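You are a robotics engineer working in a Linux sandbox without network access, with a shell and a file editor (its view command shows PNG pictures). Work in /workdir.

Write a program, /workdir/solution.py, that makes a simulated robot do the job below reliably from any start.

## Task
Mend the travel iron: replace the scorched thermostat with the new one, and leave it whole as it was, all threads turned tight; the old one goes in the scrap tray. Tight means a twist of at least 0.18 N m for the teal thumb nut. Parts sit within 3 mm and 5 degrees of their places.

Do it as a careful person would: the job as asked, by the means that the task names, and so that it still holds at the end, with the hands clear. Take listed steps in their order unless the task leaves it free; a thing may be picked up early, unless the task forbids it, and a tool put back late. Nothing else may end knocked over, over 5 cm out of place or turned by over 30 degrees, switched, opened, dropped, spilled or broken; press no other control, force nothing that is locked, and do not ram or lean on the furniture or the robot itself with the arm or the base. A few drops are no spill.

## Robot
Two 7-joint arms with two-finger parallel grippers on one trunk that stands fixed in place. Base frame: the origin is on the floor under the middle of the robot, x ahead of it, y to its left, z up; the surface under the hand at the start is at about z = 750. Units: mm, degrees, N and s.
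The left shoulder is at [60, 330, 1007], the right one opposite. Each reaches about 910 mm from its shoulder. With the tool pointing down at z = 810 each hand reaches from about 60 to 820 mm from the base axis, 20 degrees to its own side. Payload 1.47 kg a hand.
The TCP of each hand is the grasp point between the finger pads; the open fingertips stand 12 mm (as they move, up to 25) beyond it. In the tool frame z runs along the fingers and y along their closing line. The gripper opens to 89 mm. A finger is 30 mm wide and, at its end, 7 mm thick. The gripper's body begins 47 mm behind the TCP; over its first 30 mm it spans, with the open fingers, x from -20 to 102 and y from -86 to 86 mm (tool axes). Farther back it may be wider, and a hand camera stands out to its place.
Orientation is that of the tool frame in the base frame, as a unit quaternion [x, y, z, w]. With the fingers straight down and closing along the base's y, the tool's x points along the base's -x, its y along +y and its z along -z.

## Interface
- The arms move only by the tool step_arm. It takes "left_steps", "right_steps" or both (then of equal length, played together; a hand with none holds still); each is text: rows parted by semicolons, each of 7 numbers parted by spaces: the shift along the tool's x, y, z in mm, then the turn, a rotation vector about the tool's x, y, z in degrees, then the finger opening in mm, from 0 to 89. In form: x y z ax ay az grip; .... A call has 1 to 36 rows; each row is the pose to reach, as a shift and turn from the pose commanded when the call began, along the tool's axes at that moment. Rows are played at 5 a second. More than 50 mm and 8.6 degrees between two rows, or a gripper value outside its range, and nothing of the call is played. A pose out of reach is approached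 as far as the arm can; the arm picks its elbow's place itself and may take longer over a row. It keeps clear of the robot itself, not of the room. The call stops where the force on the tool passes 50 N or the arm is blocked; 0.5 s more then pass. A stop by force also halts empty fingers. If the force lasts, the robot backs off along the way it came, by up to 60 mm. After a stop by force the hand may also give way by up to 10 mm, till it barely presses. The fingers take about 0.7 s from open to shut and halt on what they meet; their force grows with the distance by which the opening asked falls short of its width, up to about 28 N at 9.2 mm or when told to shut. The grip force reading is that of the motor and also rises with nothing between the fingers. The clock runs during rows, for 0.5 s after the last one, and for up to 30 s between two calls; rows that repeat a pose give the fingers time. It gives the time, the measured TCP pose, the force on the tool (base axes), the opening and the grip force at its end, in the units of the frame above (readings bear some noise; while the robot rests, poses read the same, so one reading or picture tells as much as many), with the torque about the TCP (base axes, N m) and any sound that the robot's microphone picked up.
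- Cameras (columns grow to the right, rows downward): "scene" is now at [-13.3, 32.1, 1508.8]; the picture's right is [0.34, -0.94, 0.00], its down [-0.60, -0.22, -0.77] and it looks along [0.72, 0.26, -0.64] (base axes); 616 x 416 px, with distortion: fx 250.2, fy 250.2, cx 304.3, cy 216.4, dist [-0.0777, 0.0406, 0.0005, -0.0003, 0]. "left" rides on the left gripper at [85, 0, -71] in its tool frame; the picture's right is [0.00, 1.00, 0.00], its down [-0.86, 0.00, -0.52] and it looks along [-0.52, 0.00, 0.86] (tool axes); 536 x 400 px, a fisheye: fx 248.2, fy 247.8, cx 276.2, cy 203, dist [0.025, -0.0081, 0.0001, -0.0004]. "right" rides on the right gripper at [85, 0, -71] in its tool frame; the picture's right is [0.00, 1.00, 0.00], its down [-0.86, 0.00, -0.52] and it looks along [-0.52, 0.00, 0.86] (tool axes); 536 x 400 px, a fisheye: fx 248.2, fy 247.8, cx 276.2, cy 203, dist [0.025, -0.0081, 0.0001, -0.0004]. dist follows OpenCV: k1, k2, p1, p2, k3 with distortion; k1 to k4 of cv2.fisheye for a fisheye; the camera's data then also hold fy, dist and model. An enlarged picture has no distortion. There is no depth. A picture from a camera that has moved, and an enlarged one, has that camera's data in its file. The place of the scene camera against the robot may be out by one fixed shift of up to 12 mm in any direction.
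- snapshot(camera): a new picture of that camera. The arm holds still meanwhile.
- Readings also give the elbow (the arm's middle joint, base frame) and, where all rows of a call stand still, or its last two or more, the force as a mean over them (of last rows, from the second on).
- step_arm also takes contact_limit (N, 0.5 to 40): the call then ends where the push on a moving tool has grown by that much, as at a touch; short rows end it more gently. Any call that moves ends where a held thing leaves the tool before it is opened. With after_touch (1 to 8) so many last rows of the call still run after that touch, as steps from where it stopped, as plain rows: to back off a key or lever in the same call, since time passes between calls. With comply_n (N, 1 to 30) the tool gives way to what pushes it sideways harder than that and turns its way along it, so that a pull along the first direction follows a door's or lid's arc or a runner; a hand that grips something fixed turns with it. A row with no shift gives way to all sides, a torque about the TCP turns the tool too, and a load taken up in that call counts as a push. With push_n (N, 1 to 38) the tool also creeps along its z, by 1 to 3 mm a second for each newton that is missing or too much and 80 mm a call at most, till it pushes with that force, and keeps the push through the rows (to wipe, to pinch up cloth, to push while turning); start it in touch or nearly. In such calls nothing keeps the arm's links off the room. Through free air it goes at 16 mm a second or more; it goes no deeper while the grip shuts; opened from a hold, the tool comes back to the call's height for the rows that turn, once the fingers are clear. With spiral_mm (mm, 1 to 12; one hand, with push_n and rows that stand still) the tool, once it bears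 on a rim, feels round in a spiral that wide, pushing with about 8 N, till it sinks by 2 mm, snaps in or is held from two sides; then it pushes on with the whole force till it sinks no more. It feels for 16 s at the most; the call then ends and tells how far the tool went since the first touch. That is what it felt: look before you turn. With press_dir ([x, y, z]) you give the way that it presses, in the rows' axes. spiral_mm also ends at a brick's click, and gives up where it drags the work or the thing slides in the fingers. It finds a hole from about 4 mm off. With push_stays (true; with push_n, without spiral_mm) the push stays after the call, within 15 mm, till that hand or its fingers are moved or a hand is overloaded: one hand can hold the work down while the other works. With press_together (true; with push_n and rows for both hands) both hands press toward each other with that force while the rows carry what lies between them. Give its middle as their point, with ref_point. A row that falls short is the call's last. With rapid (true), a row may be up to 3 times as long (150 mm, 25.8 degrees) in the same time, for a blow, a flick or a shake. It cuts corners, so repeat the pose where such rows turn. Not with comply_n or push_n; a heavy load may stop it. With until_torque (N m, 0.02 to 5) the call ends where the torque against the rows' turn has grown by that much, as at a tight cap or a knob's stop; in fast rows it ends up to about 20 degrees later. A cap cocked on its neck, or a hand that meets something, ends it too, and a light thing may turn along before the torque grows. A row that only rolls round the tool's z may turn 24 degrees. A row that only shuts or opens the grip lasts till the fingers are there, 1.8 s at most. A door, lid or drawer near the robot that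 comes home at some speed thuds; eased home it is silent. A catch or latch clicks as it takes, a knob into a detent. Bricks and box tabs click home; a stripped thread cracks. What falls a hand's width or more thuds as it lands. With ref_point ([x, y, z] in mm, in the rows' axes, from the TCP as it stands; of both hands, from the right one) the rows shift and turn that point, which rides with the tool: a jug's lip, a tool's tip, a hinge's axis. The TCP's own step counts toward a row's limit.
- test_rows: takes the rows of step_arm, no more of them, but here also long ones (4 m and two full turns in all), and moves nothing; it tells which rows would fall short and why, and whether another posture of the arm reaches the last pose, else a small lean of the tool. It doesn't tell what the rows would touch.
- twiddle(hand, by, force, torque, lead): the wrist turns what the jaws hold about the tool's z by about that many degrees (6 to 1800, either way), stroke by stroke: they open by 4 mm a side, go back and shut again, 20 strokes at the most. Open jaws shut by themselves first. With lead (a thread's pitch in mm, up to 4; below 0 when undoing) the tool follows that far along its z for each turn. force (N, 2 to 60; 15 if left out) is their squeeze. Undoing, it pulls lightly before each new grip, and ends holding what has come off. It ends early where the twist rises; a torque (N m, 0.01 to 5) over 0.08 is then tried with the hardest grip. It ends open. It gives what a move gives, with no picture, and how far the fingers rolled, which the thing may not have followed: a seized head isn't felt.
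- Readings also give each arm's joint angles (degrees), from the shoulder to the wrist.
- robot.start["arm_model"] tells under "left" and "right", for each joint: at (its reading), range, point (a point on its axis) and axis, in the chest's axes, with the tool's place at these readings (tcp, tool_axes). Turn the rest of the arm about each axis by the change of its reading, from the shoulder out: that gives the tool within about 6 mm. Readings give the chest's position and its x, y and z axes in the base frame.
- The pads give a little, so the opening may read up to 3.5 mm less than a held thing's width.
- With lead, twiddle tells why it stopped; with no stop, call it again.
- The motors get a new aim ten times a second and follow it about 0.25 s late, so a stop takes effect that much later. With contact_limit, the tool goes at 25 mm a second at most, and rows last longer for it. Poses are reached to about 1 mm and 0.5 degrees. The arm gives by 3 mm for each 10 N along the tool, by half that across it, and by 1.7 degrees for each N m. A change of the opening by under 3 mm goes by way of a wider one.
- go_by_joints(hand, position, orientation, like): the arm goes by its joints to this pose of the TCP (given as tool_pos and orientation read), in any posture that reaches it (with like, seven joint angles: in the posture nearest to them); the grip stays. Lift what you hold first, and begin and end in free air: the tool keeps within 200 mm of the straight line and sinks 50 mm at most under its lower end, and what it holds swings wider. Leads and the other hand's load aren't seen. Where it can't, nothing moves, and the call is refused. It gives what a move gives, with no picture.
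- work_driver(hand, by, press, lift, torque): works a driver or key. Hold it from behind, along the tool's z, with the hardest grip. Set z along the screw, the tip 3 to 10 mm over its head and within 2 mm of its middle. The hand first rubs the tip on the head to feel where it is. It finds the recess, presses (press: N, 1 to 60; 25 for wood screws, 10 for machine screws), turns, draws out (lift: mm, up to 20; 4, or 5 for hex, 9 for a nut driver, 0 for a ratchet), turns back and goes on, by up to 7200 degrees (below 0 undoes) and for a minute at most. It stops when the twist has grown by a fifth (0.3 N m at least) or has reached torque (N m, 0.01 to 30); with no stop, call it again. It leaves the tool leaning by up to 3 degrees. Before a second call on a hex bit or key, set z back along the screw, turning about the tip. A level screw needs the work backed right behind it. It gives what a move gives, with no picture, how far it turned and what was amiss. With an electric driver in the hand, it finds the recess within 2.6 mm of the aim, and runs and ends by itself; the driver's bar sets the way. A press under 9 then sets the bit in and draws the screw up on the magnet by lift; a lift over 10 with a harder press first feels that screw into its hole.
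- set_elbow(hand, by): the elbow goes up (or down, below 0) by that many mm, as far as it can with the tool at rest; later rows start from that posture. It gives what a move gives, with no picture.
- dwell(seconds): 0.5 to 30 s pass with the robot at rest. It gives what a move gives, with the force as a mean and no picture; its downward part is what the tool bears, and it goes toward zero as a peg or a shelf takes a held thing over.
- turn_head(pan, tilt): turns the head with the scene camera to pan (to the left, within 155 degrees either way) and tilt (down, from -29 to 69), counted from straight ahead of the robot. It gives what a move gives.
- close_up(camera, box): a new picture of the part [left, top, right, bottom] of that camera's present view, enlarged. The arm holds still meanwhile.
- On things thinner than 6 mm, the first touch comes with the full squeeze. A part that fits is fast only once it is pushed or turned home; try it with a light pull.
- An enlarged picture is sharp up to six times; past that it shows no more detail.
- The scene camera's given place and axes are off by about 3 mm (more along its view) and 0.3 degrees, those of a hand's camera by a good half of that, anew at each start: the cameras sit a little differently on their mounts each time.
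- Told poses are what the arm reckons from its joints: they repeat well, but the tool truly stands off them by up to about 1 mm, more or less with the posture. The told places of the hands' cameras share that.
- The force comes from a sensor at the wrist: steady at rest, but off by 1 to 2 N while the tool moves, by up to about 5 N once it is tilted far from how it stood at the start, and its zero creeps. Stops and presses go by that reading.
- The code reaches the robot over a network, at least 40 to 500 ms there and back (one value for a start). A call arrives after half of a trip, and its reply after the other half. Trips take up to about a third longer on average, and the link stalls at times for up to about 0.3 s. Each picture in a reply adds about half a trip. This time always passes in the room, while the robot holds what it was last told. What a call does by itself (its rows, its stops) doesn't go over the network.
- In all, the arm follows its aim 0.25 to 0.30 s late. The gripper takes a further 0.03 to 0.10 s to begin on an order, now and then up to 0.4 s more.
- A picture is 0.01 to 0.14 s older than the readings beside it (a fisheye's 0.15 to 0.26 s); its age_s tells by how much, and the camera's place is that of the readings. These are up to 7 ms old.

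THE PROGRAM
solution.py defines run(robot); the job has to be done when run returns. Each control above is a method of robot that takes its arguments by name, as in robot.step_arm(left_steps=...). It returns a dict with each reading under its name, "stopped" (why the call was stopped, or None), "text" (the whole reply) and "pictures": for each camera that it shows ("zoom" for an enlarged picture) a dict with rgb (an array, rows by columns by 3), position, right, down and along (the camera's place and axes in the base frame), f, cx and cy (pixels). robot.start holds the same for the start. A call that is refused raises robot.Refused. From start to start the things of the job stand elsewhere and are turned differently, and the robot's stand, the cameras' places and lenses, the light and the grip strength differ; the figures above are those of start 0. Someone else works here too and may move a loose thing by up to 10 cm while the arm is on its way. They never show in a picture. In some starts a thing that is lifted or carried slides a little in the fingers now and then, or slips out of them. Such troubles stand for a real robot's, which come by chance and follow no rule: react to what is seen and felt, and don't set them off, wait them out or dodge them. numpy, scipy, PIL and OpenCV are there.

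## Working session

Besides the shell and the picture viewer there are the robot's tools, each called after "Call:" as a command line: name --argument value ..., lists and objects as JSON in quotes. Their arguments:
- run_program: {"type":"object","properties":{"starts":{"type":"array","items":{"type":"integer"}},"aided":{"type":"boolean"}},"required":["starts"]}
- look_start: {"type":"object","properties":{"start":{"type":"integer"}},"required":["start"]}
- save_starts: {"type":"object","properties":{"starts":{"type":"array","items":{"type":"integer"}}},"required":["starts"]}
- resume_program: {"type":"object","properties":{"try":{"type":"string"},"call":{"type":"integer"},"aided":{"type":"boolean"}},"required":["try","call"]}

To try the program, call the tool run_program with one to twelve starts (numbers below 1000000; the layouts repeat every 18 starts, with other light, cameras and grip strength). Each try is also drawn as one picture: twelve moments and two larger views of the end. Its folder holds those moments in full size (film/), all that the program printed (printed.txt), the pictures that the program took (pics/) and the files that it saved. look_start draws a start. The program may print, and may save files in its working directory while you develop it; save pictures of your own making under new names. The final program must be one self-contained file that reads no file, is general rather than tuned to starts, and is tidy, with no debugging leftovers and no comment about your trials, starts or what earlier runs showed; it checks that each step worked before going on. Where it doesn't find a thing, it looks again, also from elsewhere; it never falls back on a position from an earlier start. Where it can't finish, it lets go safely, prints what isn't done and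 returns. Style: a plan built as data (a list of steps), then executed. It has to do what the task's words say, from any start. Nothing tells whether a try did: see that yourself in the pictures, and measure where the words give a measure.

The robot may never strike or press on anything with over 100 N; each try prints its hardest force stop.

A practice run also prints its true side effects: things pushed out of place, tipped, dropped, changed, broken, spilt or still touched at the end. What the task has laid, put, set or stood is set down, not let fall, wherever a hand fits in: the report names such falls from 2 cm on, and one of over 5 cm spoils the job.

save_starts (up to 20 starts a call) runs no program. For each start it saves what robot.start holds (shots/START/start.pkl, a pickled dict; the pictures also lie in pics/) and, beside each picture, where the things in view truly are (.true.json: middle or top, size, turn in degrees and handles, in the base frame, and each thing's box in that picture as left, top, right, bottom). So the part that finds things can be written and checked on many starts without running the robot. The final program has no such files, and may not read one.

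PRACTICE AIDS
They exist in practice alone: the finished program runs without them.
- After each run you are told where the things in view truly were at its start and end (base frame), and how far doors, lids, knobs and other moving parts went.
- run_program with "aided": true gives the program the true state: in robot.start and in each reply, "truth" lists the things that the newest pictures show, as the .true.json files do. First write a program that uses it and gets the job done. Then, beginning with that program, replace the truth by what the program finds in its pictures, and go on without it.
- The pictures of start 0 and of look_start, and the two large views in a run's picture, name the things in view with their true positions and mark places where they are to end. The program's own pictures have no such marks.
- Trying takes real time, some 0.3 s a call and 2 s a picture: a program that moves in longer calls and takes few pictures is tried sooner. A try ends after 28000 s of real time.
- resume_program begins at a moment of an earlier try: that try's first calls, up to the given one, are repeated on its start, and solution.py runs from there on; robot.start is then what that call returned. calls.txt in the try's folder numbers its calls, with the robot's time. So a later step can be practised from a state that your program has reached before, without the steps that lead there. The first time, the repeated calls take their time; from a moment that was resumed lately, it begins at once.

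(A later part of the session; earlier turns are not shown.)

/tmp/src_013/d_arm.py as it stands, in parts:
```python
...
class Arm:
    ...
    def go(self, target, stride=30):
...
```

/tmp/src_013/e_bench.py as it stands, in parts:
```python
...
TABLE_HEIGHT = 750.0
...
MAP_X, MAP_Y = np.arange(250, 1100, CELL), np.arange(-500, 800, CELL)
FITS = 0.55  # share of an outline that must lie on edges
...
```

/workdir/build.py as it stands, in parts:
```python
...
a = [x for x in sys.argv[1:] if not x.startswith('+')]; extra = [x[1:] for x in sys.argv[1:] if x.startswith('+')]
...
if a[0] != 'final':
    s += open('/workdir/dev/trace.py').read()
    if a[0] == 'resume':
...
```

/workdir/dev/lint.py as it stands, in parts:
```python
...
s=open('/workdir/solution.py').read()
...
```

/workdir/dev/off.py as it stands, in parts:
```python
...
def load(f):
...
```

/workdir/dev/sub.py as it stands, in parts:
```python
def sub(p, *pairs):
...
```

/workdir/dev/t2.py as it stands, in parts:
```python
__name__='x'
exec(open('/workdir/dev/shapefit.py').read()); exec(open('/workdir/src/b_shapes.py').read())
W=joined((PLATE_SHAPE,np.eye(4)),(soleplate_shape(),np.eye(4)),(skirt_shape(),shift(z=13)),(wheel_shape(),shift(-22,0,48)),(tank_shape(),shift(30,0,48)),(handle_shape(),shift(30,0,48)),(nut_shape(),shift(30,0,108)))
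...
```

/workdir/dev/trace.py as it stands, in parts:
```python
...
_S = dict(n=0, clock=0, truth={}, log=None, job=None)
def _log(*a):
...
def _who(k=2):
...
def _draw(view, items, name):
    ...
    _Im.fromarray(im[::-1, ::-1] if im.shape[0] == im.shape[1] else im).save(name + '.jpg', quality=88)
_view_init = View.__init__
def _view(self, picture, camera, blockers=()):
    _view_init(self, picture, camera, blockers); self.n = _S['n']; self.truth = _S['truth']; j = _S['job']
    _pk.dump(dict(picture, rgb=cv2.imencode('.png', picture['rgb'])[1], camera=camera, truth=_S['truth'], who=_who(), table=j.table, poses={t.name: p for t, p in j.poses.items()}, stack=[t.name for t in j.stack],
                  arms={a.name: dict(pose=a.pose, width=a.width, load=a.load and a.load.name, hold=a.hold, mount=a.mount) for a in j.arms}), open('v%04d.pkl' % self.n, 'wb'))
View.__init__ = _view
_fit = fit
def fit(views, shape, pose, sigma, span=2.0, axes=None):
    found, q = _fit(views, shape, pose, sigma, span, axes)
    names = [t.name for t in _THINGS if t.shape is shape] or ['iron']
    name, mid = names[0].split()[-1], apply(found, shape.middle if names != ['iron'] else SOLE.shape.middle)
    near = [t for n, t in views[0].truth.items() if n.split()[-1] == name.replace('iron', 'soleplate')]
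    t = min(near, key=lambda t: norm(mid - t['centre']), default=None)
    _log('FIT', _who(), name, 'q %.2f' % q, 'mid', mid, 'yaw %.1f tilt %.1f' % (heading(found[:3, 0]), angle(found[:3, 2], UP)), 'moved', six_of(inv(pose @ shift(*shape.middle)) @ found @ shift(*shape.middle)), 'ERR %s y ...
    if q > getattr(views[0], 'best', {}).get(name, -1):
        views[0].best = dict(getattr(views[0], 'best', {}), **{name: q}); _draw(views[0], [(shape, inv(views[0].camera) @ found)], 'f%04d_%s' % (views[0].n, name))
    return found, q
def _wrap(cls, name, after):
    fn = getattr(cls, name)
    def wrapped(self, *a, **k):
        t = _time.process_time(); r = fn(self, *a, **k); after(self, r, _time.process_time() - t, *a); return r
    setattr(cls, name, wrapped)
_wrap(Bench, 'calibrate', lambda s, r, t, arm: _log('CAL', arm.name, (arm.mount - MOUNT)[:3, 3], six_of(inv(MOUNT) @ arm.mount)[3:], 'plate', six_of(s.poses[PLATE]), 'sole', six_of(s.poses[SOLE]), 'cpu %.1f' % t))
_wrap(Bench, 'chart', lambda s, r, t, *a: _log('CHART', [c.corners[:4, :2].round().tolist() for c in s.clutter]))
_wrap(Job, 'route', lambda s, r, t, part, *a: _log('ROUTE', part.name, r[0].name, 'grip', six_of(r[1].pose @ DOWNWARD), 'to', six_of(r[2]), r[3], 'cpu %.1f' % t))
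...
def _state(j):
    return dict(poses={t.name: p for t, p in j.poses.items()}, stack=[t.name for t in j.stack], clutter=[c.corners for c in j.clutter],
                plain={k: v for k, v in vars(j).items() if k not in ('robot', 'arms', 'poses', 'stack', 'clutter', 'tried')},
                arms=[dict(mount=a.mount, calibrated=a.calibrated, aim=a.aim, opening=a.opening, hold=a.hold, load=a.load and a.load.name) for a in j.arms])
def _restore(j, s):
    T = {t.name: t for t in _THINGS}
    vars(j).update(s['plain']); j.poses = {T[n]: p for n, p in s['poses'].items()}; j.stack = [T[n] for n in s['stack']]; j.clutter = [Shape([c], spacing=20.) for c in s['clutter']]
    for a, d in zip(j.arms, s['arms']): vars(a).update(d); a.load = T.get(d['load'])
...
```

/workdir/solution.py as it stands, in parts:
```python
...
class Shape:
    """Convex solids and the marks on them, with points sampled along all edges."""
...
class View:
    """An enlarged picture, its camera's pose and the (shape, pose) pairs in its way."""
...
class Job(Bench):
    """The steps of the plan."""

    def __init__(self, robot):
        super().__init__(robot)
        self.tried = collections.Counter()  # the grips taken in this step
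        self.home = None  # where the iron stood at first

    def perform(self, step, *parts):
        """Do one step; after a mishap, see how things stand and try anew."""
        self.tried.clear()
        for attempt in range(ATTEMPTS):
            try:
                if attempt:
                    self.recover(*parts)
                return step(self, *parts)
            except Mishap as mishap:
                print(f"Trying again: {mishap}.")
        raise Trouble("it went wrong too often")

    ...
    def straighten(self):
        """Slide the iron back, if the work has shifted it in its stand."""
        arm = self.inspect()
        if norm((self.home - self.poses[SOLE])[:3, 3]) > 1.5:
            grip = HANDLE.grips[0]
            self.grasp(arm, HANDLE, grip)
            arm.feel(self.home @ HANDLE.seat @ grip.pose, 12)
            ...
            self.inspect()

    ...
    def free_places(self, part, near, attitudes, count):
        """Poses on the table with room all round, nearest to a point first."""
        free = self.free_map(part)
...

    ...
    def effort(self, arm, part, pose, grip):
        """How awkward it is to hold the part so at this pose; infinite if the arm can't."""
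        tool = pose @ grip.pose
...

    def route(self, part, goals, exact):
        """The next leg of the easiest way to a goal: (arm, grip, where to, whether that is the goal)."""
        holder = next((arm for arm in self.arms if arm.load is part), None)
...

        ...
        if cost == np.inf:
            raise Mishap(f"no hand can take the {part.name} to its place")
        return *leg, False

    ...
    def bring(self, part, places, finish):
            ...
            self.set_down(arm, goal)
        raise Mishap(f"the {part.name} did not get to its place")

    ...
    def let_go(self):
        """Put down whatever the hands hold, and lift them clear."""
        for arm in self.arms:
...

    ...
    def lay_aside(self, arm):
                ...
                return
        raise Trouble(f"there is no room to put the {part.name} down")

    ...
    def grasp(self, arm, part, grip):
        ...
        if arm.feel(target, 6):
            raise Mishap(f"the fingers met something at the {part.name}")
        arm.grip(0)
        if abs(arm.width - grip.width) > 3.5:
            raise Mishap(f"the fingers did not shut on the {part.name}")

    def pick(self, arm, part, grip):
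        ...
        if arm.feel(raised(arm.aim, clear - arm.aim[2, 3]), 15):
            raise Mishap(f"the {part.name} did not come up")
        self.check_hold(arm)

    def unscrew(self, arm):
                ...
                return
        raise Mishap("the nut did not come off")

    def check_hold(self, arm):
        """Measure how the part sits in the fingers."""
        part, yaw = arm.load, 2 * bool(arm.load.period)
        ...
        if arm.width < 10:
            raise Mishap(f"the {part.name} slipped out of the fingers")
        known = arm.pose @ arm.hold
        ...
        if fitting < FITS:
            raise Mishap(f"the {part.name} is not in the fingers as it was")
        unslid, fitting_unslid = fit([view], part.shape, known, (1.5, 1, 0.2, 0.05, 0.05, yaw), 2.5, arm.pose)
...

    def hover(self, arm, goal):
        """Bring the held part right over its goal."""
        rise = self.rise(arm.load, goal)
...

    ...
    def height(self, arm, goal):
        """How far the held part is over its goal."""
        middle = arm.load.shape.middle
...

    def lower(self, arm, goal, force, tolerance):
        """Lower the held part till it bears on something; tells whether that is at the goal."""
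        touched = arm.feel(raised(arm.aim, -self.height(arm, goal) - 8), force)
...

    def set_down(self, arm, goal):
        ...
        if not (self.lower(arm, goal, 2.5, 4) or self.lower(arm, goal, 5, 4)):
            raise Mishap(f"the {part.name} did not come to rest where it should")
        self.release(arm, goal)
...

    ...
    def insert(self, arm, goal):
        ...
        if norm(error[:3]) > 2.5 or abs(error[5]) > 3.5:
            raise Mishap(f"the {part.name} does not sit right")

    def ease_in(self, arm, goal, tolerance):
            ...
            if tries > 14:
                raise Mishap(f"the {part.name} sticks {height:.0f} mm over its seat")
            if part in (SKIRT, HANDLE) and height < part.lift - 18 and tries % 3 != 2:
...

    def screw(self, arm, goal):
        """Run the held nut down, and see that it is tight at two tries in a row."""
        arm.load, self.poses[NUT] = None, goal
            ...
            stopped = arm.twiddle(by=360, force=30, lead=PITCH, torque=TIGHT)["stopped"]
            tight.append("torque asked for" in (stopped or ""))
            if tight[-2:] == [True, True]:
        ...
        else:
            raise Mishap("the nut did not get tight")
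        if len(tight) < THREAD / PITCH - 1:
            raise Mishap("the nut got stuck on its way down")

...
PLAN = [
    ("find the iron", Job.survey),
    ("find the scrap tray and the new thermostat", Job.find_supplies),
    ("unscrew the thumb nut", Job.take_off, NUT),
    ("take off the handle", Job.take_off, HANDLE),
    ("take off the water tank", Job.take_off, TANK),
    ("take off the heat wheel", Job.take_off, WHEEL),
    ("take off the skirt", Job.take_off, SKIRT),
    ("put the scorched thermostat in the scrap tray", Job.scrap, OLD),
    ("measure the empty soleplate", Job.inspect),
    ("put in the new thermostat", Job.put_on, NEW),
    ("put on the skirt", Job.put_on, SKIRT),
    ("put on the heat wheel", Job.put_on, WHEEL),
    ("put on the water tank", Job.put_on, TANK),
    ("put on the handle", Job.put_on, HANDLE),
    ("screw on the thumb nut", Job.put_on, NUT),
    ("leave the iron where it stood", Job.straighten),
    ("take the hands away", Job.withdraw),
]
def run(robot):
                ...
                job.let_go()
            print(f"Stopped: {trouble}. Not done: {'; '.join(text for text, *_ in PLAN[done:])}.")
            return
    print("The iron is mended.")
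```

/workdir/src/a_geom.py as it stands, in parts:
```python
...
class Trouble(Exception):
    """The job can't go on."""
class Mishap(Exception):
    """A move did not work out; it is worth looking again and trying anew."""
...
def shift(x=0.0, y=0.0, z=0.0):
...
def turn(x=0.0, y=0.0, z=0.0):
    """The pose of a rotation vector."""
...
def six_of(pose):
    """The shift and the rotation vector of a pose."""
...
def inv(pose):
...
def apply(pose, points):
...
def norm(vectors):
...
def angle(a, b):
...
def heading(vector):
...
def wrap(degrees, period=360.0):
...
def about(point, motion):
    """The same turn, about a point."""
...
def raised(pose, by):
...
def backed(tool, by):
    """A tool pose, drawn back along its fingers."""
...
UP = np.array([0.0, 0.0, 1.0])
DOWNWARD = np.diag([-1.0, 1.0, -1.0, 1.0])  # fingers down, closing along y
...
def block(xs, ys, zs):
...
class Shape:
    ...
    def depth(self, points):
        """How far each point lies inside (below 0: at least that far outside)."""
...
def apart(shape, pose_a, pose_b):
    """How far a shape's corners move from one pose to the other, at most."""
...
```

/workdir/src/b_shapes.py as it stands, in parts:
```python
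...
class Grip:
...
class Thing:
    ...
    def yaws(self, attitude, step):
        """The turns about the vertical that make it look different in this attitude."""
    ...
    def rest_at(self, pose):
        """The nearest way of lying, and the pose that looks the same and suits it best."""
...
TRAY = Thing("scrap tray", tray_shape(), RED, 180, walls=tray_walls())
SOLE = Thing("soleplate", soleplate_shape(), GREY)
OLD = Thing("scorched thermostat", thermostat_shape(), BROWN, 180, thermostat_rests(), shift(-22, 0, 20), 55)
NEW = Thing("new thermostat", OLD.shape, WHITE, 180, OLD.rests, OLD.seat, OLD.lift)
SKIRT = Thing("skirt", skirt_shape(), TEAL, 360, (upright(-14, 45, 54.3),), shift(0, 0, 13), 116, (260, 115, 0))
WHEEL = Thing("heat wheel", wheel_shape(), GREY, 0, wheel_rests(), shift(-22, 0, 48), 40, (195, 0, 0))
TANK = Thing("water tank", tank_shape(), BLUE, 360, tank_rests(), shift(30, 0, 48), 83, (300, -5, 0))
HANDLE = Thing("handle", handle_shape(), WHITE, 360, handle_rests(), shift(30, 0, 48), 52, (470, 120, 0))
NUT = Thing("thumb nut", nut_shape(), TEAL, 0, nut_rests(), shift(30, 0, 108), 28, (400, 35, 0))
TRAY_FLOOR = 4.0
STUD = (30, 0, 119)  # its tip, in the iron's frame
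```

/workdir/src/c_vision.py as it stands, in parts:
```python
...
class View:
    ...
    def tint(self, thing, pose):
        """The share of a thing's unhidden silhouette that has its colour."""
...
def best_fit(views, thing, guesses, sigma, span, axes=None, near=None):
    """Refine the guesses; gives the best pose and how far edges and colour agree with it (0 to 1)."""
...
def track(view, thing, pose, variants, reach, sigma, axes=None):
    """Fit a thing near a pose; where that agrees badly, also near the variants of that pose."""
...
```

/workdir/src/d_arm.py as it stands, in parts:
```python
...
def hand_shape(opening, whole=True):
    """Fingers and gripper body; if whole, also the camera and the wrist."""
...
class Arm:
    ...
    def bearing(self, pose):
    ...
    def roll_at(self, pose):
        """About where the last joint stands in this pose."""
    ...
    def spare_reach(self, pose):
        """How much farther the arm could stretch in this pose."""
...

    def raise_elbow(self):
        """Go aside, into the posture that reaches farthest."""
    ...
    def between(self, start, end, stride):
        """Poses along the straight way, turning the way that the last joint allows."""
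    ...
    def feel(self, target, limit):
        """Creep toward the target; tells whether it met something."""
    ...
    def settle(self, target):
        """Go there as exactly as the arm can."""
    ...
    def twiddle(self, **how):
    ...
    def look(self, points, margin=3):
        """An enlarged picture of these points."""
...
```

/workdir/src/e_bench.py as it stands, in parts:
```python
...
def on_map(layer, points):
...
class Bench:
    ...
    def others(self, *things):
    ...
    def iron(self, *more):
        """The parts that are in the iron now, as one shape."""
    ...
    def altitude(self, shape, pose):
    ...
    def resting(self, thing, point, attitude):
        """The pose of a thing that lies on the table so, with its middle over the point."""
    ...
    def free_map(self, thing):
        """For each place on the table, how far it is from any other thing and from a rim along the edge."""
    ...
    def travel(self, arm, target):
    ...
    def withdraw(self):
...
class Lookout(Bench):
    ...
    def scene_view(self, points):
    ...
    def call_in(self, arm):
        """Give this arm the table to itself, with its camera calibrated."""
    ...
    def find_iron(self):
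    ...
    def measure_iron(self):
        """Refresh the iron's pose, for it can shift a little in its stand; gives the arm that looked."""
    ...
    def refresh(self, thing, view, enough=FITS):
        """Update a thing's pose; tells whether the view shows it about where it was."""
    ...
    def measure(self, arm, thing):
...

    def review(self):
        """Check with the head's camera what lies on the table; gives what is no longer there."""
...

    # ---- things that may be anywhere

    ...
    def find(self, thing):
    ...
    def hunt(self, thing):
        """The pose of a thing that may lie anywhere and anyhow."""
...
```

```bash
cd /workdir && cat > src/f_job.py <<'EOF'


# ---------------------------------------------------------------- choosing hand, grip and place

SLACK = 14  # by how much the fingers open wider than a part
HOVER = 48  # how far over the table things are carried, at least


class Planner(Lookout):
    """Chooses where a part goes next, and with which hand and grip."""

    def __init__(self, robot):
        super().__init__(robot)
        self.tried = collections.Counter()  # the grips taken in this step

    def seats(self, part):
        return [self.poses[SOLE] @ part.seat @ turn(z=yaw) for yaw in range(0, 360, part.period or 30)]

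    def tray_places(self, part):
        return [self.poses[TRAY] @ shift(x, 0, TRAY_FLOOR) @ turn(z=yaw)
                for x in (0, -15, 15) for yaw in range(0, 360, 30)]

    def free_places(self, part, near, attitudes, count):
        """Poses on the table with room all round, nearest to a point first."""
        free = self.free_map(part)
        spots = block(MAP_X[::4], MAP_Y[::4], [self.table])
        spots = spots[on_map(free, spots) > 50]
        places, taken = [], []
        for spot in spots[np.argsort(norm(spots - near))]:
            if any(norm(spot - other) < 50 for other in taken):
                continue
            poses = [self.resting(part, spot, attitude) for attitude in attitudes]
            if all(on_map(free, apply(pose, part.shape.skin)).min() > 42 for pose in poses):
                places += poses
                taken.append(spot)
                if len(taken) == count:
                    break
        return places

    def parking_places(self, part):
        attitude = turn(z=self.heading) @ part.rests[0].attitude
        return self.free_places(part, apply(self.poses[SOLE], part.parking), [attitude], 12)

    def relay_places(self, part, attitude, near=(500, 0, TABLE_HEIGHT)):
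        """Places where a part can be laid down so, turned any way, to be taken anew."""
        return self.free_places(part, near, [turn(z=yaw) @ attitude for yaw in range(0, 360, 30)], 4)

    def over_seat(self, part, pose):
        """How far a part is over its seat in the iron; infinite if it is not on its pins."""
        x, y, z = (inv(self.poses[SOLE] @ part.seat) @ pose)[:3, 3]
        return z if np.hypot(x, y) < 6 and z < part.lift - 10 and pose[2, 2] > 0.9 else np.inf

    def rise(self, part, pose):
        """How far a part has to go up from this pose to be clear."""
        height = self.over_seat(part, pose)
        return HOVER if height == np.inf else part.lift - height

    def leeway(self, part, tool, opening):
        """How far the hand is from the table and from all things but the part."""
        hand = hand_shape(min(round(opening), 89))
        return min(self.altitude(hand, tool) + 2, self.room(hand, tool, part))

    def effort(self, arm, part, pose, grip):
        """How awkward it is to hold the part so at this pose; infinite if the arm can't."""
        tool, rise = pose @ grip.pose, self.rise(part, pose)
        lean, roll = angle(tool[:3, 2], -UP), abs(arm.roll_at(tool))
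        if lean > 70 or roll > 155:
            return np.inf
        inward = lean * abs(wrap(heading(tool[:3, 2]) - arm.bearing(tool))) / 180
        above, behind = raised(tool, rise), backed(tool, min(rise, HOVER))
        spare = min(map(arm.spare_reach, (tool, above, behind)))
        if inward > 32 or spare < -2:
            return np.inf
        room = min(self.leeway(part, at, grip.width + slack)
                   for at, slack in [(tool, 0), (tool, SLACK), (behind, SLACK)])
        if room < 0:
            return np.inf
        usual = self.poses[SOLE] @ DOWNWARD
        return ((lean + inward) / 15 + 10 / (2 + room) + 20 / (5 + spare)
                + angle(tool[:3, 0], usual[:3, 0]) / 180 + self.arms.index(arm))

    def route(self, part, rest, goals, exact):
        """The next leg of the easiest way to a goal: (arm, grip, where to, whether that is the goal)."""
        grasps = list(itertools.product(self.arms, rest.grips))
        firsts = [(self.effort(arm, part, self.poses[part], grip) + self.tried[grip] ** 2 / 3, arm, grip)
                  for arm, grip in grasps if grip.exact or part not in self.stack]

        def legs(starts, ends, must_be_exact):
            return [(cost + self.effort(arm, part, end, grip) + norm((end - ends[0])[:3, 3]) / 100, arm, grip, end)
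                    for cost, arm, grip in starts if cost < np.inf and grip.exact >= must_be_exact for end in ends]

        def easiest(options):
            return min(options, key=lambda option: option[0], default=(np.inf,))

        cost, *leg = easiest(legs(firsts, goals, exact))
        if cost < np.inf:
            return *leg, True
        lasts = [easiest(legs([(0.0, arm, grip)], goals, exact))[:3] for arm, grip in grasps]
        lasts = [last for last in lasts if last[0] < np.inf]
        options = []
        for place in self.relay_places(part, rest.attitude):
            onward = min((cost + self.effort(arm, part, place, grip) for cost, arm, grip in lasts), default=np.inf)
            if onward < np.inf:
                options += legs([(cost + onward, arm, grip) for cost, arm, grip in firsts], [place], False)
        cost, *leg = easiest(options)
        if cost == np.inf:
            raise Mishap(f"no hand can take the {part.name} to its place")
        return *leg, False


# ---------------------------------------------------------------- handling

ATTEMPTS = 8  # at one step
PITCH = 1.0  # of the nut's thread
THREAD = 6.5  # how far over its seat the nut meets the thread
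TIGHT = 0.3  # N m


class Fitter(Planner):
    """Takes parts up, sets them down and fits them into the iron."""

    def bring(self, part, places, finish):
        """Take a part to one of its places; by way of the table if it lies wrong or no one grip can do it."""
        for _ in range(ATTEMPTS):
            rest = part.rest_at(self.poses[part])[0]
            goals = places(part) if rest.onward is None else self.relay_places(part, rest.onward)
            arm, grip, goal, direct = self.route(part, rest, goals, finish == self.insert)
            self.call_in(arm)
            self.pick(arm, part, grip)
            if direct and rest.onward is None:
                return finish(arm, goal)
            self.set_down(arm, goal)
        raise Mishap(f"the {part.name} did not get to its place")

    # ---- taking up

    def grasp(self, arm, part, grip):
        approach = min(self.rise(part, self.poses[part]), HOVER)
        self.tried[grip] += 1
        arm.grip(grip.width + SLACK)
        self.travel(arm, backed(self.poses[part] @ grip.pose, approach))
        self.measure(arm, part)
        target = self.poses[part] @ grip.pose
        arm.settle(backed(target, approach))
        if arm.feel(target, 6) and norm((arm.pose - target)[:3, 3]) > 2.5:
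            raise Mishap(f"the fingers met something at the {part.name}")
        arm.grip(0)
        if abs(arm.width - grip.width) > 3.5:
            raise Mishap(f"the fingers did not shut on the {part.name}")

    def pick(self, arm, part, grip):
        self.grasp(arm, part, grip)
        hold = inv(arm.pose) @ self.poses[part]
        clear = arm.aim[2, 3] + self.rise(part, self.poses[part])
        if part in self.stack:
            if part is NUT:
                self.unscrew(arm)
            self.stack.remove(part)
        del self.poses[part]
        arm.load, arm.hold = part, hold
        if arm.feel(raised(arm.aim, clear - arm.aim[2, 3]), 15):
            raise Mishap(f"the {part.name} did not come up")
        self.check_hold(arm)

    def unscrew(self, arm):
        for _ in range(6):
            arm.twiddle(by=-1800, force=30, lead=-PITCH, torque=0.6)
            if arm.opening == 0:
                return
        raise Mishap("the nut did not come off")

    def check_hold(self, arm):
        """Measure how the part sits in the fingers."""
        part = arm.load
        view = arm.look(apply(arm.pose @ arm.hold, part.shape.skin), 7).behind(self.others())
        if arm.width < 10:
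            raise Mishap(f"the {part.name} slipped out of the fingers")
        known, yaw = arm.pose @ arm.hold, 2 * (len(part.yaws(arm.hold, 2)) > 1)
        slid = [arm.pose @ shift(z=down) @ about((0, 0, 15), turn(y=pitch)) @ arm.hold
                for down in range(-3, 13, 3) for pitch in range(-40, 41, 4)]
        pose, agreement = track(view, part, known, slid, 5, (3, 1, 1.5, 1, 4, yaw), arm.pose)
        if agreement < FITS:
            raise Mishap(f"the {part.name} is not in the fingers as it was")
        unslid, as_well = best_fit([view], part, [known], (1.5, 1, 0.2, 0.05, 0.05, yaw), 2.5, arm.pose)
        if apart(part.shape, pose, unslid) < 2.2 and as_well > agreement - 0.08:
            pose = unslid
        arm.hold = inv(arm.pose) @ pose

    # ---- setting down

    def above(self, arm, goal):
        """The tool pose that holds the part clear over its goal."""
        part, tool = arm.load, goal @ inv(arm.hold)
        if self.leeway(part, tool, arm.width) < -2.5:
            raise Mishap(f"the {part.name} has slid too far in the fingers")
        return raised(tool, self.rise(part, goal))

    def carry(self, arm, goal):
        self.travel(arm, arm.lifted(self.above(arm, goal), 10))

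    def hover(self, arm, goal):
        """Bring the held part right over its goal."""
        self.carry(arm, goal)
        self.check_hold(arm)
        arm.settle(self.above(arm, goal))

    def height(self, arm, goal):
        """How far the held part is over its goal."""
        middle = arm.load.shape.middle
        return (apply(arm.pose @ arm.hold, middle) - apply(goal, middle))[2]

    def lower(self, arm, goal, force, tolerance):
        """Lower the held part till it bears on something; tells whether that is at the goal."""
        touched = arm.feel(raised(arm.aim, -self.height(arm, goal) - 8), force)
        if arm.width < 10 or self.height(arm, goal) > tolerance:
            self.check_hold(arm)
        return touched and self.height(arm, goal) <= tolerance

    def release(self, arm, pose):
        part, arm.load = arm.load, None
        self.poses[part] = pose
        arm.grip(arm.width + SLACK)
        arm.go(backed(arm.aim, min(self.rise(part, pose), HOVER)), stride=15)

    def set_down(self, arm, goal):
        part = arm.load
        self.hover(arm, goal)
        if not (self.lower(arm, goal, 2.5, 4) or self.lower(arm, goal, 5, 4)):
            raise Mishap(f"the {part.name} did not come to rest where it should")
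        self.release(arm, goal)
        self.measure(arm, part)

    def set_in_tray(self, arm, goal):
        in_tray = inv(self.poses[TRAY]) @ goal
        self.carry(arm, goal)
        self.measure(arm, TRAY)
        self.set_down(arm, self.poses[TRAY] @ in_tray)

    # ---- fitting

    def insert(self, arm, goal):
        part = arm.load
        self.hover(arm, goal)
        if angle(arm.aim[:3, 2], -UP) > (6 if part is NUT else 15):
            raise Mishap(f"the {part.name} has turned too far in the fingers")
        self.ease_in(arm, goal, 2.8 + THREAD * (part is NUT))
        self.stack.append(part)
        if part is NUT:
            self.screw(arm, goal)
        else:
            self.release(arm, goal)
        arm = self.measure_iron()
        seat = self.poses[part]
        self.measure(arm, part)
        error = six_of(inv(seat) @ self.poses[part])
        if norm(error[:3]) > 2.5 or abs(error[5]) > 3.5:
            raise Mishap(f"the {part.name} does not sit right")

    def ease_in(self, arm, goal, tolerance):
        """Lower a part on its pins; where it catches, aim anew, and then a little to each side."""
        part, stud = arm.load, apply(self.poses[SOLE], STUD)
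        lowest, tries = np.inf, 0
        while not self.lower(arm, goal, 3.5 if lowest == np.inf else 6, tolerance):
            height = self.height(arm, goal)
            lowest, tries = (height, 0) if height < lowest - 2 else (lowest, tries + 1)
            if tries > 12:
                raise Mishap(f"the {part.name} sticks {height:.0f} mm over its seat")
            if part in (SKIRT, HANDLE) and height < part.lift - 18 and tries % 3:
                nudged = about(stud, turn(z=0.6 * (tries // 3 + 1) * (-1) ** (tries % 3))) @ goal
            else:
                nudged = shift(*apply(turn(z=137.5 * tries), (0.7 * np.sqrt(tries), 0, 0))) @ goal
            arm.feel(raised(nudged @ inv(arm.hold), height + 3), 12)

    def screw(self, arm, goal):
        """Run the held nut down, and see that it is tight at two tries in a row."""
        arm.load, self.poses[NUT] = None, goal
        square = min((goal @ grip.pose for grip in NUT.rests[0].grips),
                     key=lambda tool: angle(tool[:3, 0], arm.aim[:3, 0]))
        tight = []
        for _ in range(12):
            stopped = arm.twiddle(by=360, force=30, lead=PITCH, torque=TIGHT)["stopped"]
            tight.append("torque asked for" in (stopped or ""))
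            if tight[-2:] == [True, True]:
                break
            arm.feel(raised(square, 2), 10)
        else:
            raise Mishap("the nut did not get tight")
        if len(tight) < THREAD / PITCH - 1:
            raise Mishap("the nut got stuck on its way down")

    # ---- getting free

    def let_go(self):
        """Put down whatever the hands hold, and lift them clear."""
        for arm in self.arms:
            arm.rest()
            if arm.load and arm.width > 10 and self.back_off(arm):
                self.lay_aside(arm)
            arm.load = None
            arm.grip(max(arm.opening, arm.width + SLACK * (arm.opening == 0)))
            self.back_off(arm)

    def back_off(self, arm):
        """Go straight up, off the iron's pins if over them; tells whether the way was free."""
        over_iron = norm((arm.aim - self.poses.get(SOLE, arm.aim))[:2, 3]) < 60
        up = arm.lifted(arm.aim, self.table + (175 if over_iron else 100) - arm.aim[2, 3])
        return up is arm.aim or not arm.feel(up, 15)

    def lay_aside(self, arm):
        """Lower the held part on a free spot nearby, by touch; if need be, askew as it is."""
        part = arm.load
        rest, pose = part.rest_at(arm.aim @ arm.hold)
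        grip = Grip(inv(pose) @ arm.aim, arm.width)
        for attitude, near in itertools.product((rest.attitude, pose), (pose[:3, 3], arm.shoulder + (450, 0, 0))):
            efforts = [(self.effort(arm, part, place, grip), place) for place in self.relay_places(part, attitude, near)]
            effort, place = min(efforts, key=lambda option: option[0], default=(np.inf, None))
            if effort < np.inf:
                tool = place @ grip.pose
                self.travel(arm, raised(tool, HOVER))
                for force in (2.5, 5):
                    arm.feel(raised(tool, -15), force)
                return
        raise Trouble(f"there is no room to put the {part.name} down")


# ---------------------------------------------------------------- the job

class Job(Fitter):
    """The steps of the plan."""

    def __init__(self, robot):
        super().__init__(robot)
        self.home = None  # where the iron stood at first

    def perform(self, step, *parts):
        """Do one step; after a mishap, see how things stand and try anew."""
        self.tried.clear()
        for attempt in range(ATTEMPTS):
            try:
                if attempt:
                    self.recover(*parts)
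                return step(self, *parts)
            except Mishap as mishap:
                print(f"Trying again: {mishap}.")
        raise Trouble("it went wrong too often")

    def recover(self, *parts):
        """Get the hands free, and find out where everything is; the step's parts may lie anyhow."""
        self.let_go()
        if self.home is None:
            return
        self.stack = [part for part in self.stack if part not in parts]
        self.take_stock(*parts)
        for part in parts:
            self.poses[part] = self.hunt(part)
            if self.over_seat(part, self.poses[part]) < 2.8 + THREAD * (part is NUT):
                self.stack.append(part)
        self.measure_iron()

    def survey(self):
        for arm in self.arms:
            arm.raise_elbow()
        self.find_iron()
        self.call_in(self.arms[0])
        self.home = self.poses[SOLE]

    def take_off(self, part):
        self.bring(part, self.parking_places, self.set_down)

    def scrap(self, part):
        middle = apply(inv(self.poses[TRAY]) @ self.poses[part], [part.shape.middle])
        if TRAY.shape.depth(middle)[0] < -4:
            self.bring(part, self.tray_places, self.set_in_tray)

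    def put_on(self, part):
        self.bring(part, self.seats, self.insert)

    def straighten(self):
        """Slide the iron back, if the work has shifted it in its stand."""
        arm = self.measure_iron()
        if norm((self.home - self.poses[SOLE])[:3, 3]) > 1.5:
            grip = HANDLE.rests[0].grips[0]
            self.grasp(arm, HANDLE, grip)
            arm.feel(self.home @ HANDLE.seat @ grip.pose, 12)
            arm.grip(grip.width + SLACK)
            self.measure_iron()


PLAN = [
    ("find the iron", Job.survey),
    ("find the scrap tray and the new thermostat", Job.take_stock),
    ("unscrew the thumb nut", Job.take_off, NUT),
    ("take off the handle", Job.take_off, HANDLE),
    ("take off the water tank", Job.take_off, TANK),
    ("take off the heat wheel", Job.take_off, WHEEL),
    ("take off the skirt", Job.take_off, SKIRT),
    ("put the scorched thermostat in the scrap tray", Job.scrap, OLD),
    ("measure the empty soleplate", Job.measure_iron),
    ("put in the new thermostat", Job.put_on, NEW),
    ("put on the skirt", Job.put_on, SKIRT),
    ("put on the heat wheel", Job.put_on, WHEEL),
    ("put on the water tank", Job.put_on, TANK),
    ("put on the handle", Job.put_on, HANDLE),
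    ("screw on the thumb nut", Job.put_on, NUT),
    ("leave the iron where it stood", Job.straighten),
    ("look over the table", Job.take_stock),
    ("see that the scorched thermostat is still in the tray", Job.scrap, OLD),
    ("take the hands away", Job.withdraw),
]


def run(robot):
    job = Job(robot)
    for done, (_, step, *parts) in enumerate(PLAN):
        try:
            job.perform(step, *parts)
        except (Trouble, robot.Refused) as trouble:
            with contextlib.suppress(Trouble, Mishap, robot.Refused):
                job.let_go()
                job.withdraw()
            print(f"Stopped: {trouble}. Not done: {'; '.join(text for text, *_ in PLAN[done:])}.")
            return
    print("The iron is mended.")
EOF
cat dev/sub.py; cat dev/lint.py; cat dev/qs.py; cat dev/f.sh; cat dev/lg.sh
```

```text
def sub(p, *pairs):
    p = '/workdir/' + p
    s=open(p).read()
    for a,b in pairs:
        assert s.count(a)==1, (p,a,s.count(a))
        s=s.replace(a,b)
    open(p,'w').write(s)
def between(p, a, b, new):
    p = '/workdir/' + p
    s=open(p).read(); i=s.index(a); j=s.index(b, i+1) if b else len(s)
    open(p,'w').write(s[:i]+new+s[j:])
import ast,sys,builtins,symtable
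s=open('/workdir/solution.py').read()
t=symtable.symtable(s,'s','exec'); g={x.get_name() for x in t.get_symbols() if x.is_assigned() or x.is_imported() or x.is_namespace()}
used=set()
def walk(t):
    for x in t.get_symbols():
        if x.is_global() and x.is_referenced():
            used.add(x.get_name())
            if x.get_name() not in g and not hasattr(builtins,x.get_name()): print('undefined',x.get_name(),'in',t.get_name())
    for c in t.get_children(): walk(c)
walk(t)
print('unused globals',[n for n in g-used if not n.startswith('_')])
tree=ast.parse(s)
defs={n.name for c in ast.walk(tree) if isinstance(c,ast.ClassDef) for n in c.body if isinstance(n,ast.FunctionDef)}
stored={n.attr for n in ast.walk(tree) if isinstance(n,ast.Attribute) and isinstance(n.ctx,ast.Store)}|{n.target.id for n in ast.walk(tree) if isinstance(n,ast.AnnAssign)}
loaded={n.attr for n in ast.walk(tree) if isinstance(n,ast.Attribute) and isinstance(n.ctx,ast.Load)}
print('unused attrs',[n for n in (defs|stored)-loaded if not n.startswith('_')])
print('unknown attrs',{n.attr for n in ast.walk(tree) if isinstance(n,ast.Attribute) and isinstance(n.value,ast.Name) and n.value.id in('self','arm','part','view','thing','grip','shape','job','Job')}-defs-stored)
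print('long',[i+1 for i,l in enumerate(s.split('# =======')[0].split('\n')) if len(l)>120])
import re,glob,collections,sys,numpy as np
best={}
for f in glob.glob('/workdir/runs/%s_*/log.txt'%sys.argv[1]):
    who=''
    for l in open(f):
        if 'close_up' in l: who=l.split()[2]; who='<'.join([w for w in who.split('<') if w not in('look','view')][:2])
        m=re.match(r'\[(\d+) \d+\] FIT (\S+) (\w+) q ([\d.]+).*?(?:ERR \[(.*?)\].*)?$',l)
        if m:
            k=(f.split('/')[-2],m[1],m[3],who); e=np.linalg.norm([float(x) for x in m[5].split()]) if m[5] else 0
            if float(m[4])>best.get(k,(0,))[0]: best[k]=(float(m[4]),e)
g=collections.defaultdict(list)
for k,(q,e) in best.items(): g[(k[3],k[2],'BAD' if e>6 else '')].append((q,k[0][9:]+':'+k[1]))
for k in sorted(g):
    v=sorted(g[k]); 
    if k[2]: print(*k,len(v),'max',v[-1])
    elif v[0][0]<float(sys.argv[2]): print(*k,len(v),'min',v[:2],'med',v[len(v)//2][0])
#!/bin/bash
# f.sh RUN from to [grep] [width]
/workdir/dev/lg.sh $1 $2 $3 | grep -E "${4:-.}" | sed -E 's/ M \[[^]]*\]//; s/moved \[[^]]*\]//; s/track<//' | cut -c1-${5:-190}; echo
#!/bin/bash
# lg.sh RUN [from] [to] : compact log
python - "$@" <<'P'
import sys,re
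a=sys.argv; lo=int(a[2]) if len(a)>2 else 0; hi=int(a[3]) if len(a)>3 else 99999
for l in open('/workdir/runs/%s/log.txt'%a[1]):
    m=re.match(r'\[(\d+)',l)
    if not m: continue
    n=int(m[1]); move=l.split(']',1)[1].startswith('   ')
    if len(a)==2 and move: continue
    if lo<=n<=hi and 'close_up' not in l and 'rest<look' not in l:
        l=re.sub(r' +',' ',l).replace(', ',' ').replace('[ ','[').replace(' ]',']'); l=re.sub(r'(\w+<\w+)<[\w<]+',r'\1',l)
        if len(a)<5: l=re.sub(r' J \[.*?\]','',l)
        print(l.strip()[:420])
P
```

```bash
cd /workdir && cat > /tmp/p.py <<'EOF'
import sys; sys.path.insert(0,'/workdir/dev')
from sub import *
between('src/e_bench.py','    def review(self):','    # ---- things that may be anywhere','''    def take_stock(self, *forgotten):
        """Check with the head's camera what lies on the table, and find what is missing."""
        self.withdraw()
        for thing in forgotten:
            self.poses.pop(thing, None)
        loose = [thing for thing in LOOSE if thing not in (*self.stack, *forgotten)]
        for thing in filter(self.poses.__contains__, loose):
            if not self.refresh(thing, self.scene_view(apply(self.poses[thing], thing.shape.skin))):
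                del self.poses[thing]
        for thing in loose:
            if thing not in self.poses:
                self.find(thing)

''')
sub('src/e_bench.py',('''        for thing in filter(self.poses.__contains__, loose):
            if not self.refresh(thing, self.scene_view(apply(self.poses[thing], thing.shape.skin))):
''','''        for thing, pose in list(self.poses.items()):
            if thing in loose and not self.refresh(thing, self.scene_view(apply(pose, thing.shape.skin))):
'''))
sub('src/b_shapes.py',('TRAY_FLOOR = 4.0\n','LOOSE = TRAY, SKIRT, HANDLE, TANK, WHEEL, NUT, OLD, NEW\nTRAY_FLOOR = 4.0\n'))
sub('src/d_arm.py',('''    def raise_elbow(self):''','''    def lifted(self, pose, by):
        """The pose raised by that much, or by as much of it as the arm can reach."""
        ups = [raised(pose, height) for height in np.arange(by, 0, -2)]
        return next((up for up in ups if self.spare_reach(up) > -1), pose)

    def raise_elbow(self):'''))
between('dev/trace.py','_view_init = View.__init__','def _wrap(','''_view_init = View.__init__
def _view(self, picture, camera):
    _view_init(self, picture, camera); self.n = _S['n']; self.truth = _S['truth']; j = _S['job']; self.rgb = picture['rgb']; self.best = {}
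    _pk.dump(dict(picture, rgb=cv2.imencode('.png', picture['rgb'])[1], camera=camera, truth=_S['truth'], who=_who(), table=j.table, poses={t.name: p for t, p in j.poses.items()}, stack=[t.name for t in j.stack], wood=j.head.wood,
                  arms={a.name: dict(pose=a.pose, width=a.width, load=a.load and a.load.name, hold=a.hold, mount=a.mount, wood=a.camera.wood) for a in j.arms}), open('v%04d.pkl' % self.n, 'wb'))
View.__init__ = _view
_best_fit = best_fit
def best_fit(views, thing, guesses, *a, **k):
    t0 = _time.process_time(); found, q = _best_fit(views, thing, guesses, *a, **k); shape = thing.shape
    name, mid = thing.name.split()[-1], apply(found, shape.middle if thing.name != 'iron' else SOLE.shape.middle)
    near = [t for v in views for n, t in v.truth.items() if n.split()[-1] == name.replace('iron', 'soleplate')]
    t = min(near, key=lambda t: norm(mid - t['centre']), default=None)
    _log('FIT', _who(), name, 'q %.2f' % q, 'tint %.2f' % np.mean([v.tint(thing, found) for v in views]), 'n %d/%d' % (len(guesses), len(views)), 'mid', mid, 'yaw %.1f tilt %.1f' % (heading(found[:3, 0]), angle(found[:3, 2], UP)),
         'moved', six_of(inv(guesses[0] @ shift(*shape.middle)) @ found @ shift(*shape.middle)), 'ERR %s yaw %s tilt %s' % (mid - t['centre'], t['yaw'], t['tilt']) if t else '')
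    for v in views:
        if q > v.best.get(name, -9):
            v.best[name] = q; _draw(v, [(shape, inv(v.camera) @ found)], 'f%04d_%s' % (v.n, name))
    return found, q
_align = align
def align(sights, sigma, span):
    x, q = _align(sights, sigma, span)
    if len(x) > 6: _log('ALIGN q %.2f' % q)
    return x, q
''')
sub('dev/trace.py',("_wrap(Bench, 'calibrate'","_wrap(Lookout, 'calibrate'"),
("_wrap(Bench, 'chart', lambda s, r, t, *a: _log('CHART', [c.corners[:4, :2].round().tolist() for c in s.clutter]))",
 "_wrap(Lookout, 'chart', lambda s, r, t, *a: _log('CHART', [c.corners[:4, :2].round().tolist() for c, _ in s.clutter]))\n"
 "_wrap(Lookout, 'examine', lambda s, r, t, thing, point: _log('EXAMINE', thing.name, point, 'q %.2f' % r[1], r[0] is not None and six_of(r[0]), 'cpu %.1f' % t))\n"
 "_wrap(Bench, 'way', lambda s, r, t, arm, *a: arm.load and _log('WAY', arm.load.name, [p[:3, 3].round().astype(int).tolist() for p in r[::max(len(r) // 5, 1)] + r[-1:]], 'spare %.0f' % min(map(arm.spare_reach, r)), 'cpu %.1f' % t))"),
("clutter=[c.corners for c in j.clutter],","clutter=[(c.corners, p) for c, p in j.clutter], woods=[(c.wood, c.wood_share) for c in [j.head] + [a.camera for a in j.arms]],"),
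("('robot', 'arms', 'poses', 'stack', 'clutter', 'tried')","('robot', 'arms', 'poses', 'stack', 'clutter', 'tried', 'head')"),
("j.clutter = [Shape([c], spacing=20.) for c in s['clutter']]","j.clutter = [(Shape([c], spacing=20.), p) for c, p in s['clutter']]\n    for c, w in zip([j.head] + [a.camera for a in j.arms], s['woods']): c.wood, c.wood_share = w"))
EOF
python /tmp/p.py && python build.py final && python dev/lint.py; wc solution.py
```

```text
unused globals ['run']
unused attrs []
unknown attrs set()
long [1531]
 1639  9030 74910 solution.py
```

```bash
cd /workdir && cat > /tmp/p.py <<'EOF'
import sys; sys.path.insert(0,'/workdir/dev')
from sub import *
sub('src/f_job.py',('''            efforts = [(self.effort(arm, part, place, grip), place) for place in self.relay_places(part, attitude, near)]
            effort, place = min(efforts, key=lambda option: option[0], default=(np.inf, None))
            if effort < np.inf:
                tool = place @ grip.pose
''','''            places = self.relay_places(part, attitude, near)
            efforts = [self.effort(arm, part, place, grip) for place in places]
            if min(efforts, default=np.inf) < np.inf:
                tool = places[np.argmin(efforts)] @ grip.pose
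'''))
EOF
python /tmp/p.py && python build.py dev 4
```

```text
(no output)
```

Call:
run_program --starts '[1,12]' --aided true

```text
start 1: the program ran to its end; ended at 8 s after 5 calls; force stops 0; side effects: none; picture: runs/014_start1/film.png
truly, at the start (base frame, mm): new thermostat middle [583.0, 71.0, 770.0], turned 122.0 degrees; teal iron skirt middle [743.0, 202.0, 780.0], turned -90.0 degrees; grey heat wheel middle [743.0, 180.0, 805.0], turned -90.0 degrees; blue water tank middle [743.0, 243.0, 814.0], turned -90.0 degrees; white iron handle middle [743.0, 183.0, 828.0], turned -90.0 degrees; teal thumb nut middle [743.0, 232.0, 867.0], turned -90.0 degrees; scrap tray top [768.0, -19.0, 754.0], turned 123.0 degrees
truly, at the end (base frame, mm): new thermostat middle [583.0, 71.0, 770.0], turned 122.0 degrees; teal iron skirt middle [743.0, 202.0, 780.0], turned -90.0 degrees; grey heat wheel middle [743.0, 180.0, 805.0], turned -90.0 degrees; blue water tank middle [743.0, 243.0, 814.0], turned -90.0 degrees; white iron handle middle [743.0, 183.0, 828.0], turned -90.0 degrees; teal thumb nut middle [743.0, 232.0, 867.0], turned -90.0 degrees; scrap tray top [768.0, -19.0, 754.0], turned 123.0 degrees
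iew, (8, 8, 8, 0, 0, 6))
  File "solution.py", line 1147, in spot
    for point in self.patches(thing, overview, 0)[:4]:
                 ~~~~~~~~~~~~^^^^^^^^^^^^^^^^^^^^
  File "solution.py", line 1136, in patches
    return [point for point in blobs(view.behind(self.others()), thing, height, overlap) if on_map(self.top, point)
                                                                                            ~~~~~~^^^^^^^^^^^^^^^^^
  File "solution.py", line 831, in on_map
    return sample(layer, np.atleast_3d(cells(points).T).T).reshape(np.shape(points)[:-1])
           ~~~~~~^^^^^^^^^^^^^^^^^^^^^^^^^^^^^^^^^^^^^^^^^
  File "solution.py", line 548, in sample
    return cv2.remap(image, pixels.astype(np.float32), None, cv2.INTER_LINEAR,
           ~~~~~~~~~^^^^^^^^^^^^^^^^^^^^^^^^^^^^^^^^^^^^^^^^^^^^^^^^^^^^^^^^^^
                     borderMode=cv2.BORDER_REPLICATE)
                     ^^^^^^^^^^^^^^^^^^^^^^^^^^^^^^^^
cv2.error: OpenCV(4.12.0) /io/opencv/modules/imgproc/src/imgwarp.cpp:1821: error: (-215:Assertion failed) ((map1.type() == CV_32FC2 || map1.type() == CV_16SC2) && map2.empty()) || (map1.type() == CV_32FC1 && map2.type() == CV_32FC1) in function 'remap'

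start 12: the program ran to its end; ended at 8 s after 5 calls; force stops 0; side effects: none; picture: runs/014_start12/film.png
truly, at the start (base frame, mm): new thermostat middle [655.0, -86.0, 770.0], turned 107.0 degrees; teal iron skirt middle [643.0, 102.0, 780.0], turned -90.0 degrees; grey heat wheel middle [643.0, 80.0, 805.0], turned -90.0 degrees; blue water tank middle [643.0, 143.0, 814.0], turned -90.0 degrees; white iron handle middle [643.0, 83.0, 828.0], turned -90.0 degrees; teal thumb nut middle [643.0, 132.0, 867.0], turned -90.0 degrees; scrap tray top [578.0, -189.0, 754.0], turned -129.0 degrees; scrap tray middle [578.0, -189.0, 762.0], turned -129.0 degrees
truly, at the end (base frame, mm): new thermostat middle [655.0, -86.0, 770.0], turned 107.0 degrees; teal iron skirt middle [643.0, 102.0, 780.0], turned -90.0 degrees; grey heat wheel middle [643.0, 80.0, 805.0], turned -90.0 degrees; blue water tank middle [643.0, 143.0, 814.0], turned -90.0 degrees; white iron handle middle [643.0, 83.0, 828.0], turned -90.0 degrees; teal thumb nut middle [643.0, 132.0, 867.0], turned -90.0 degrees; scrap tray top [578.0, -189.0, 754.0], turned -129.0 degrees
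iew, (8, 8, 8, 0, 0, 6))
  File "solution.py", line 1147, in spot
    for point in self.patches(thing, overview, 0)[:4]:
                 ~~~~~~~~~~~~^^^^^^^^^^^^^^^^^^^^
  File "solution.py", line 1136, in patches
    return [point for point in blobs(view.behind(self.others()), thing, height, overlap) if on_map(self.top, point)
                                                                                            ~~~~~~^^^^^^^^^^^^^^^^^
  File "solution.py", line 831, in on_map
    return sample(layer, np.atleast_3d(cells(points).T).T).reshape(np.shape(points)[:-1])
           ~~~~~~^^^^^^^^^^^^^^^^^^^^^^^^^^^^^^^^^^^^^^^^^
  File "solution.py", line 548, in sample
    return cv2.remap(image, pixels.astype(np.float32), None, cv2.INTER_LINEAR,
           ~~~~~~~~~^^^^^^^^^^^^^^^^^^^^^^^^^^^^^^^^^^^^^^^^^^^^^^^^^^^^^^^^^^
                     borderMode=cv2.BORDER_REPLICATE)
                     ^^^^^^^^^^^^^^^^^^^^^^^^^^^^^^^^
cv2.error: OpenCV(4.12.0) /io/opencv/modules/imgproc/src/imgwarp.cpp:1821: error: (-215:Assertion failed) ((map1.type() == CV_32FC2 || map1.type() == CV_16SC2) && map2.empty()) || (map1.type() == CV_32FC1 && map2.type() == CV_32FC1) in function 'remap'
```

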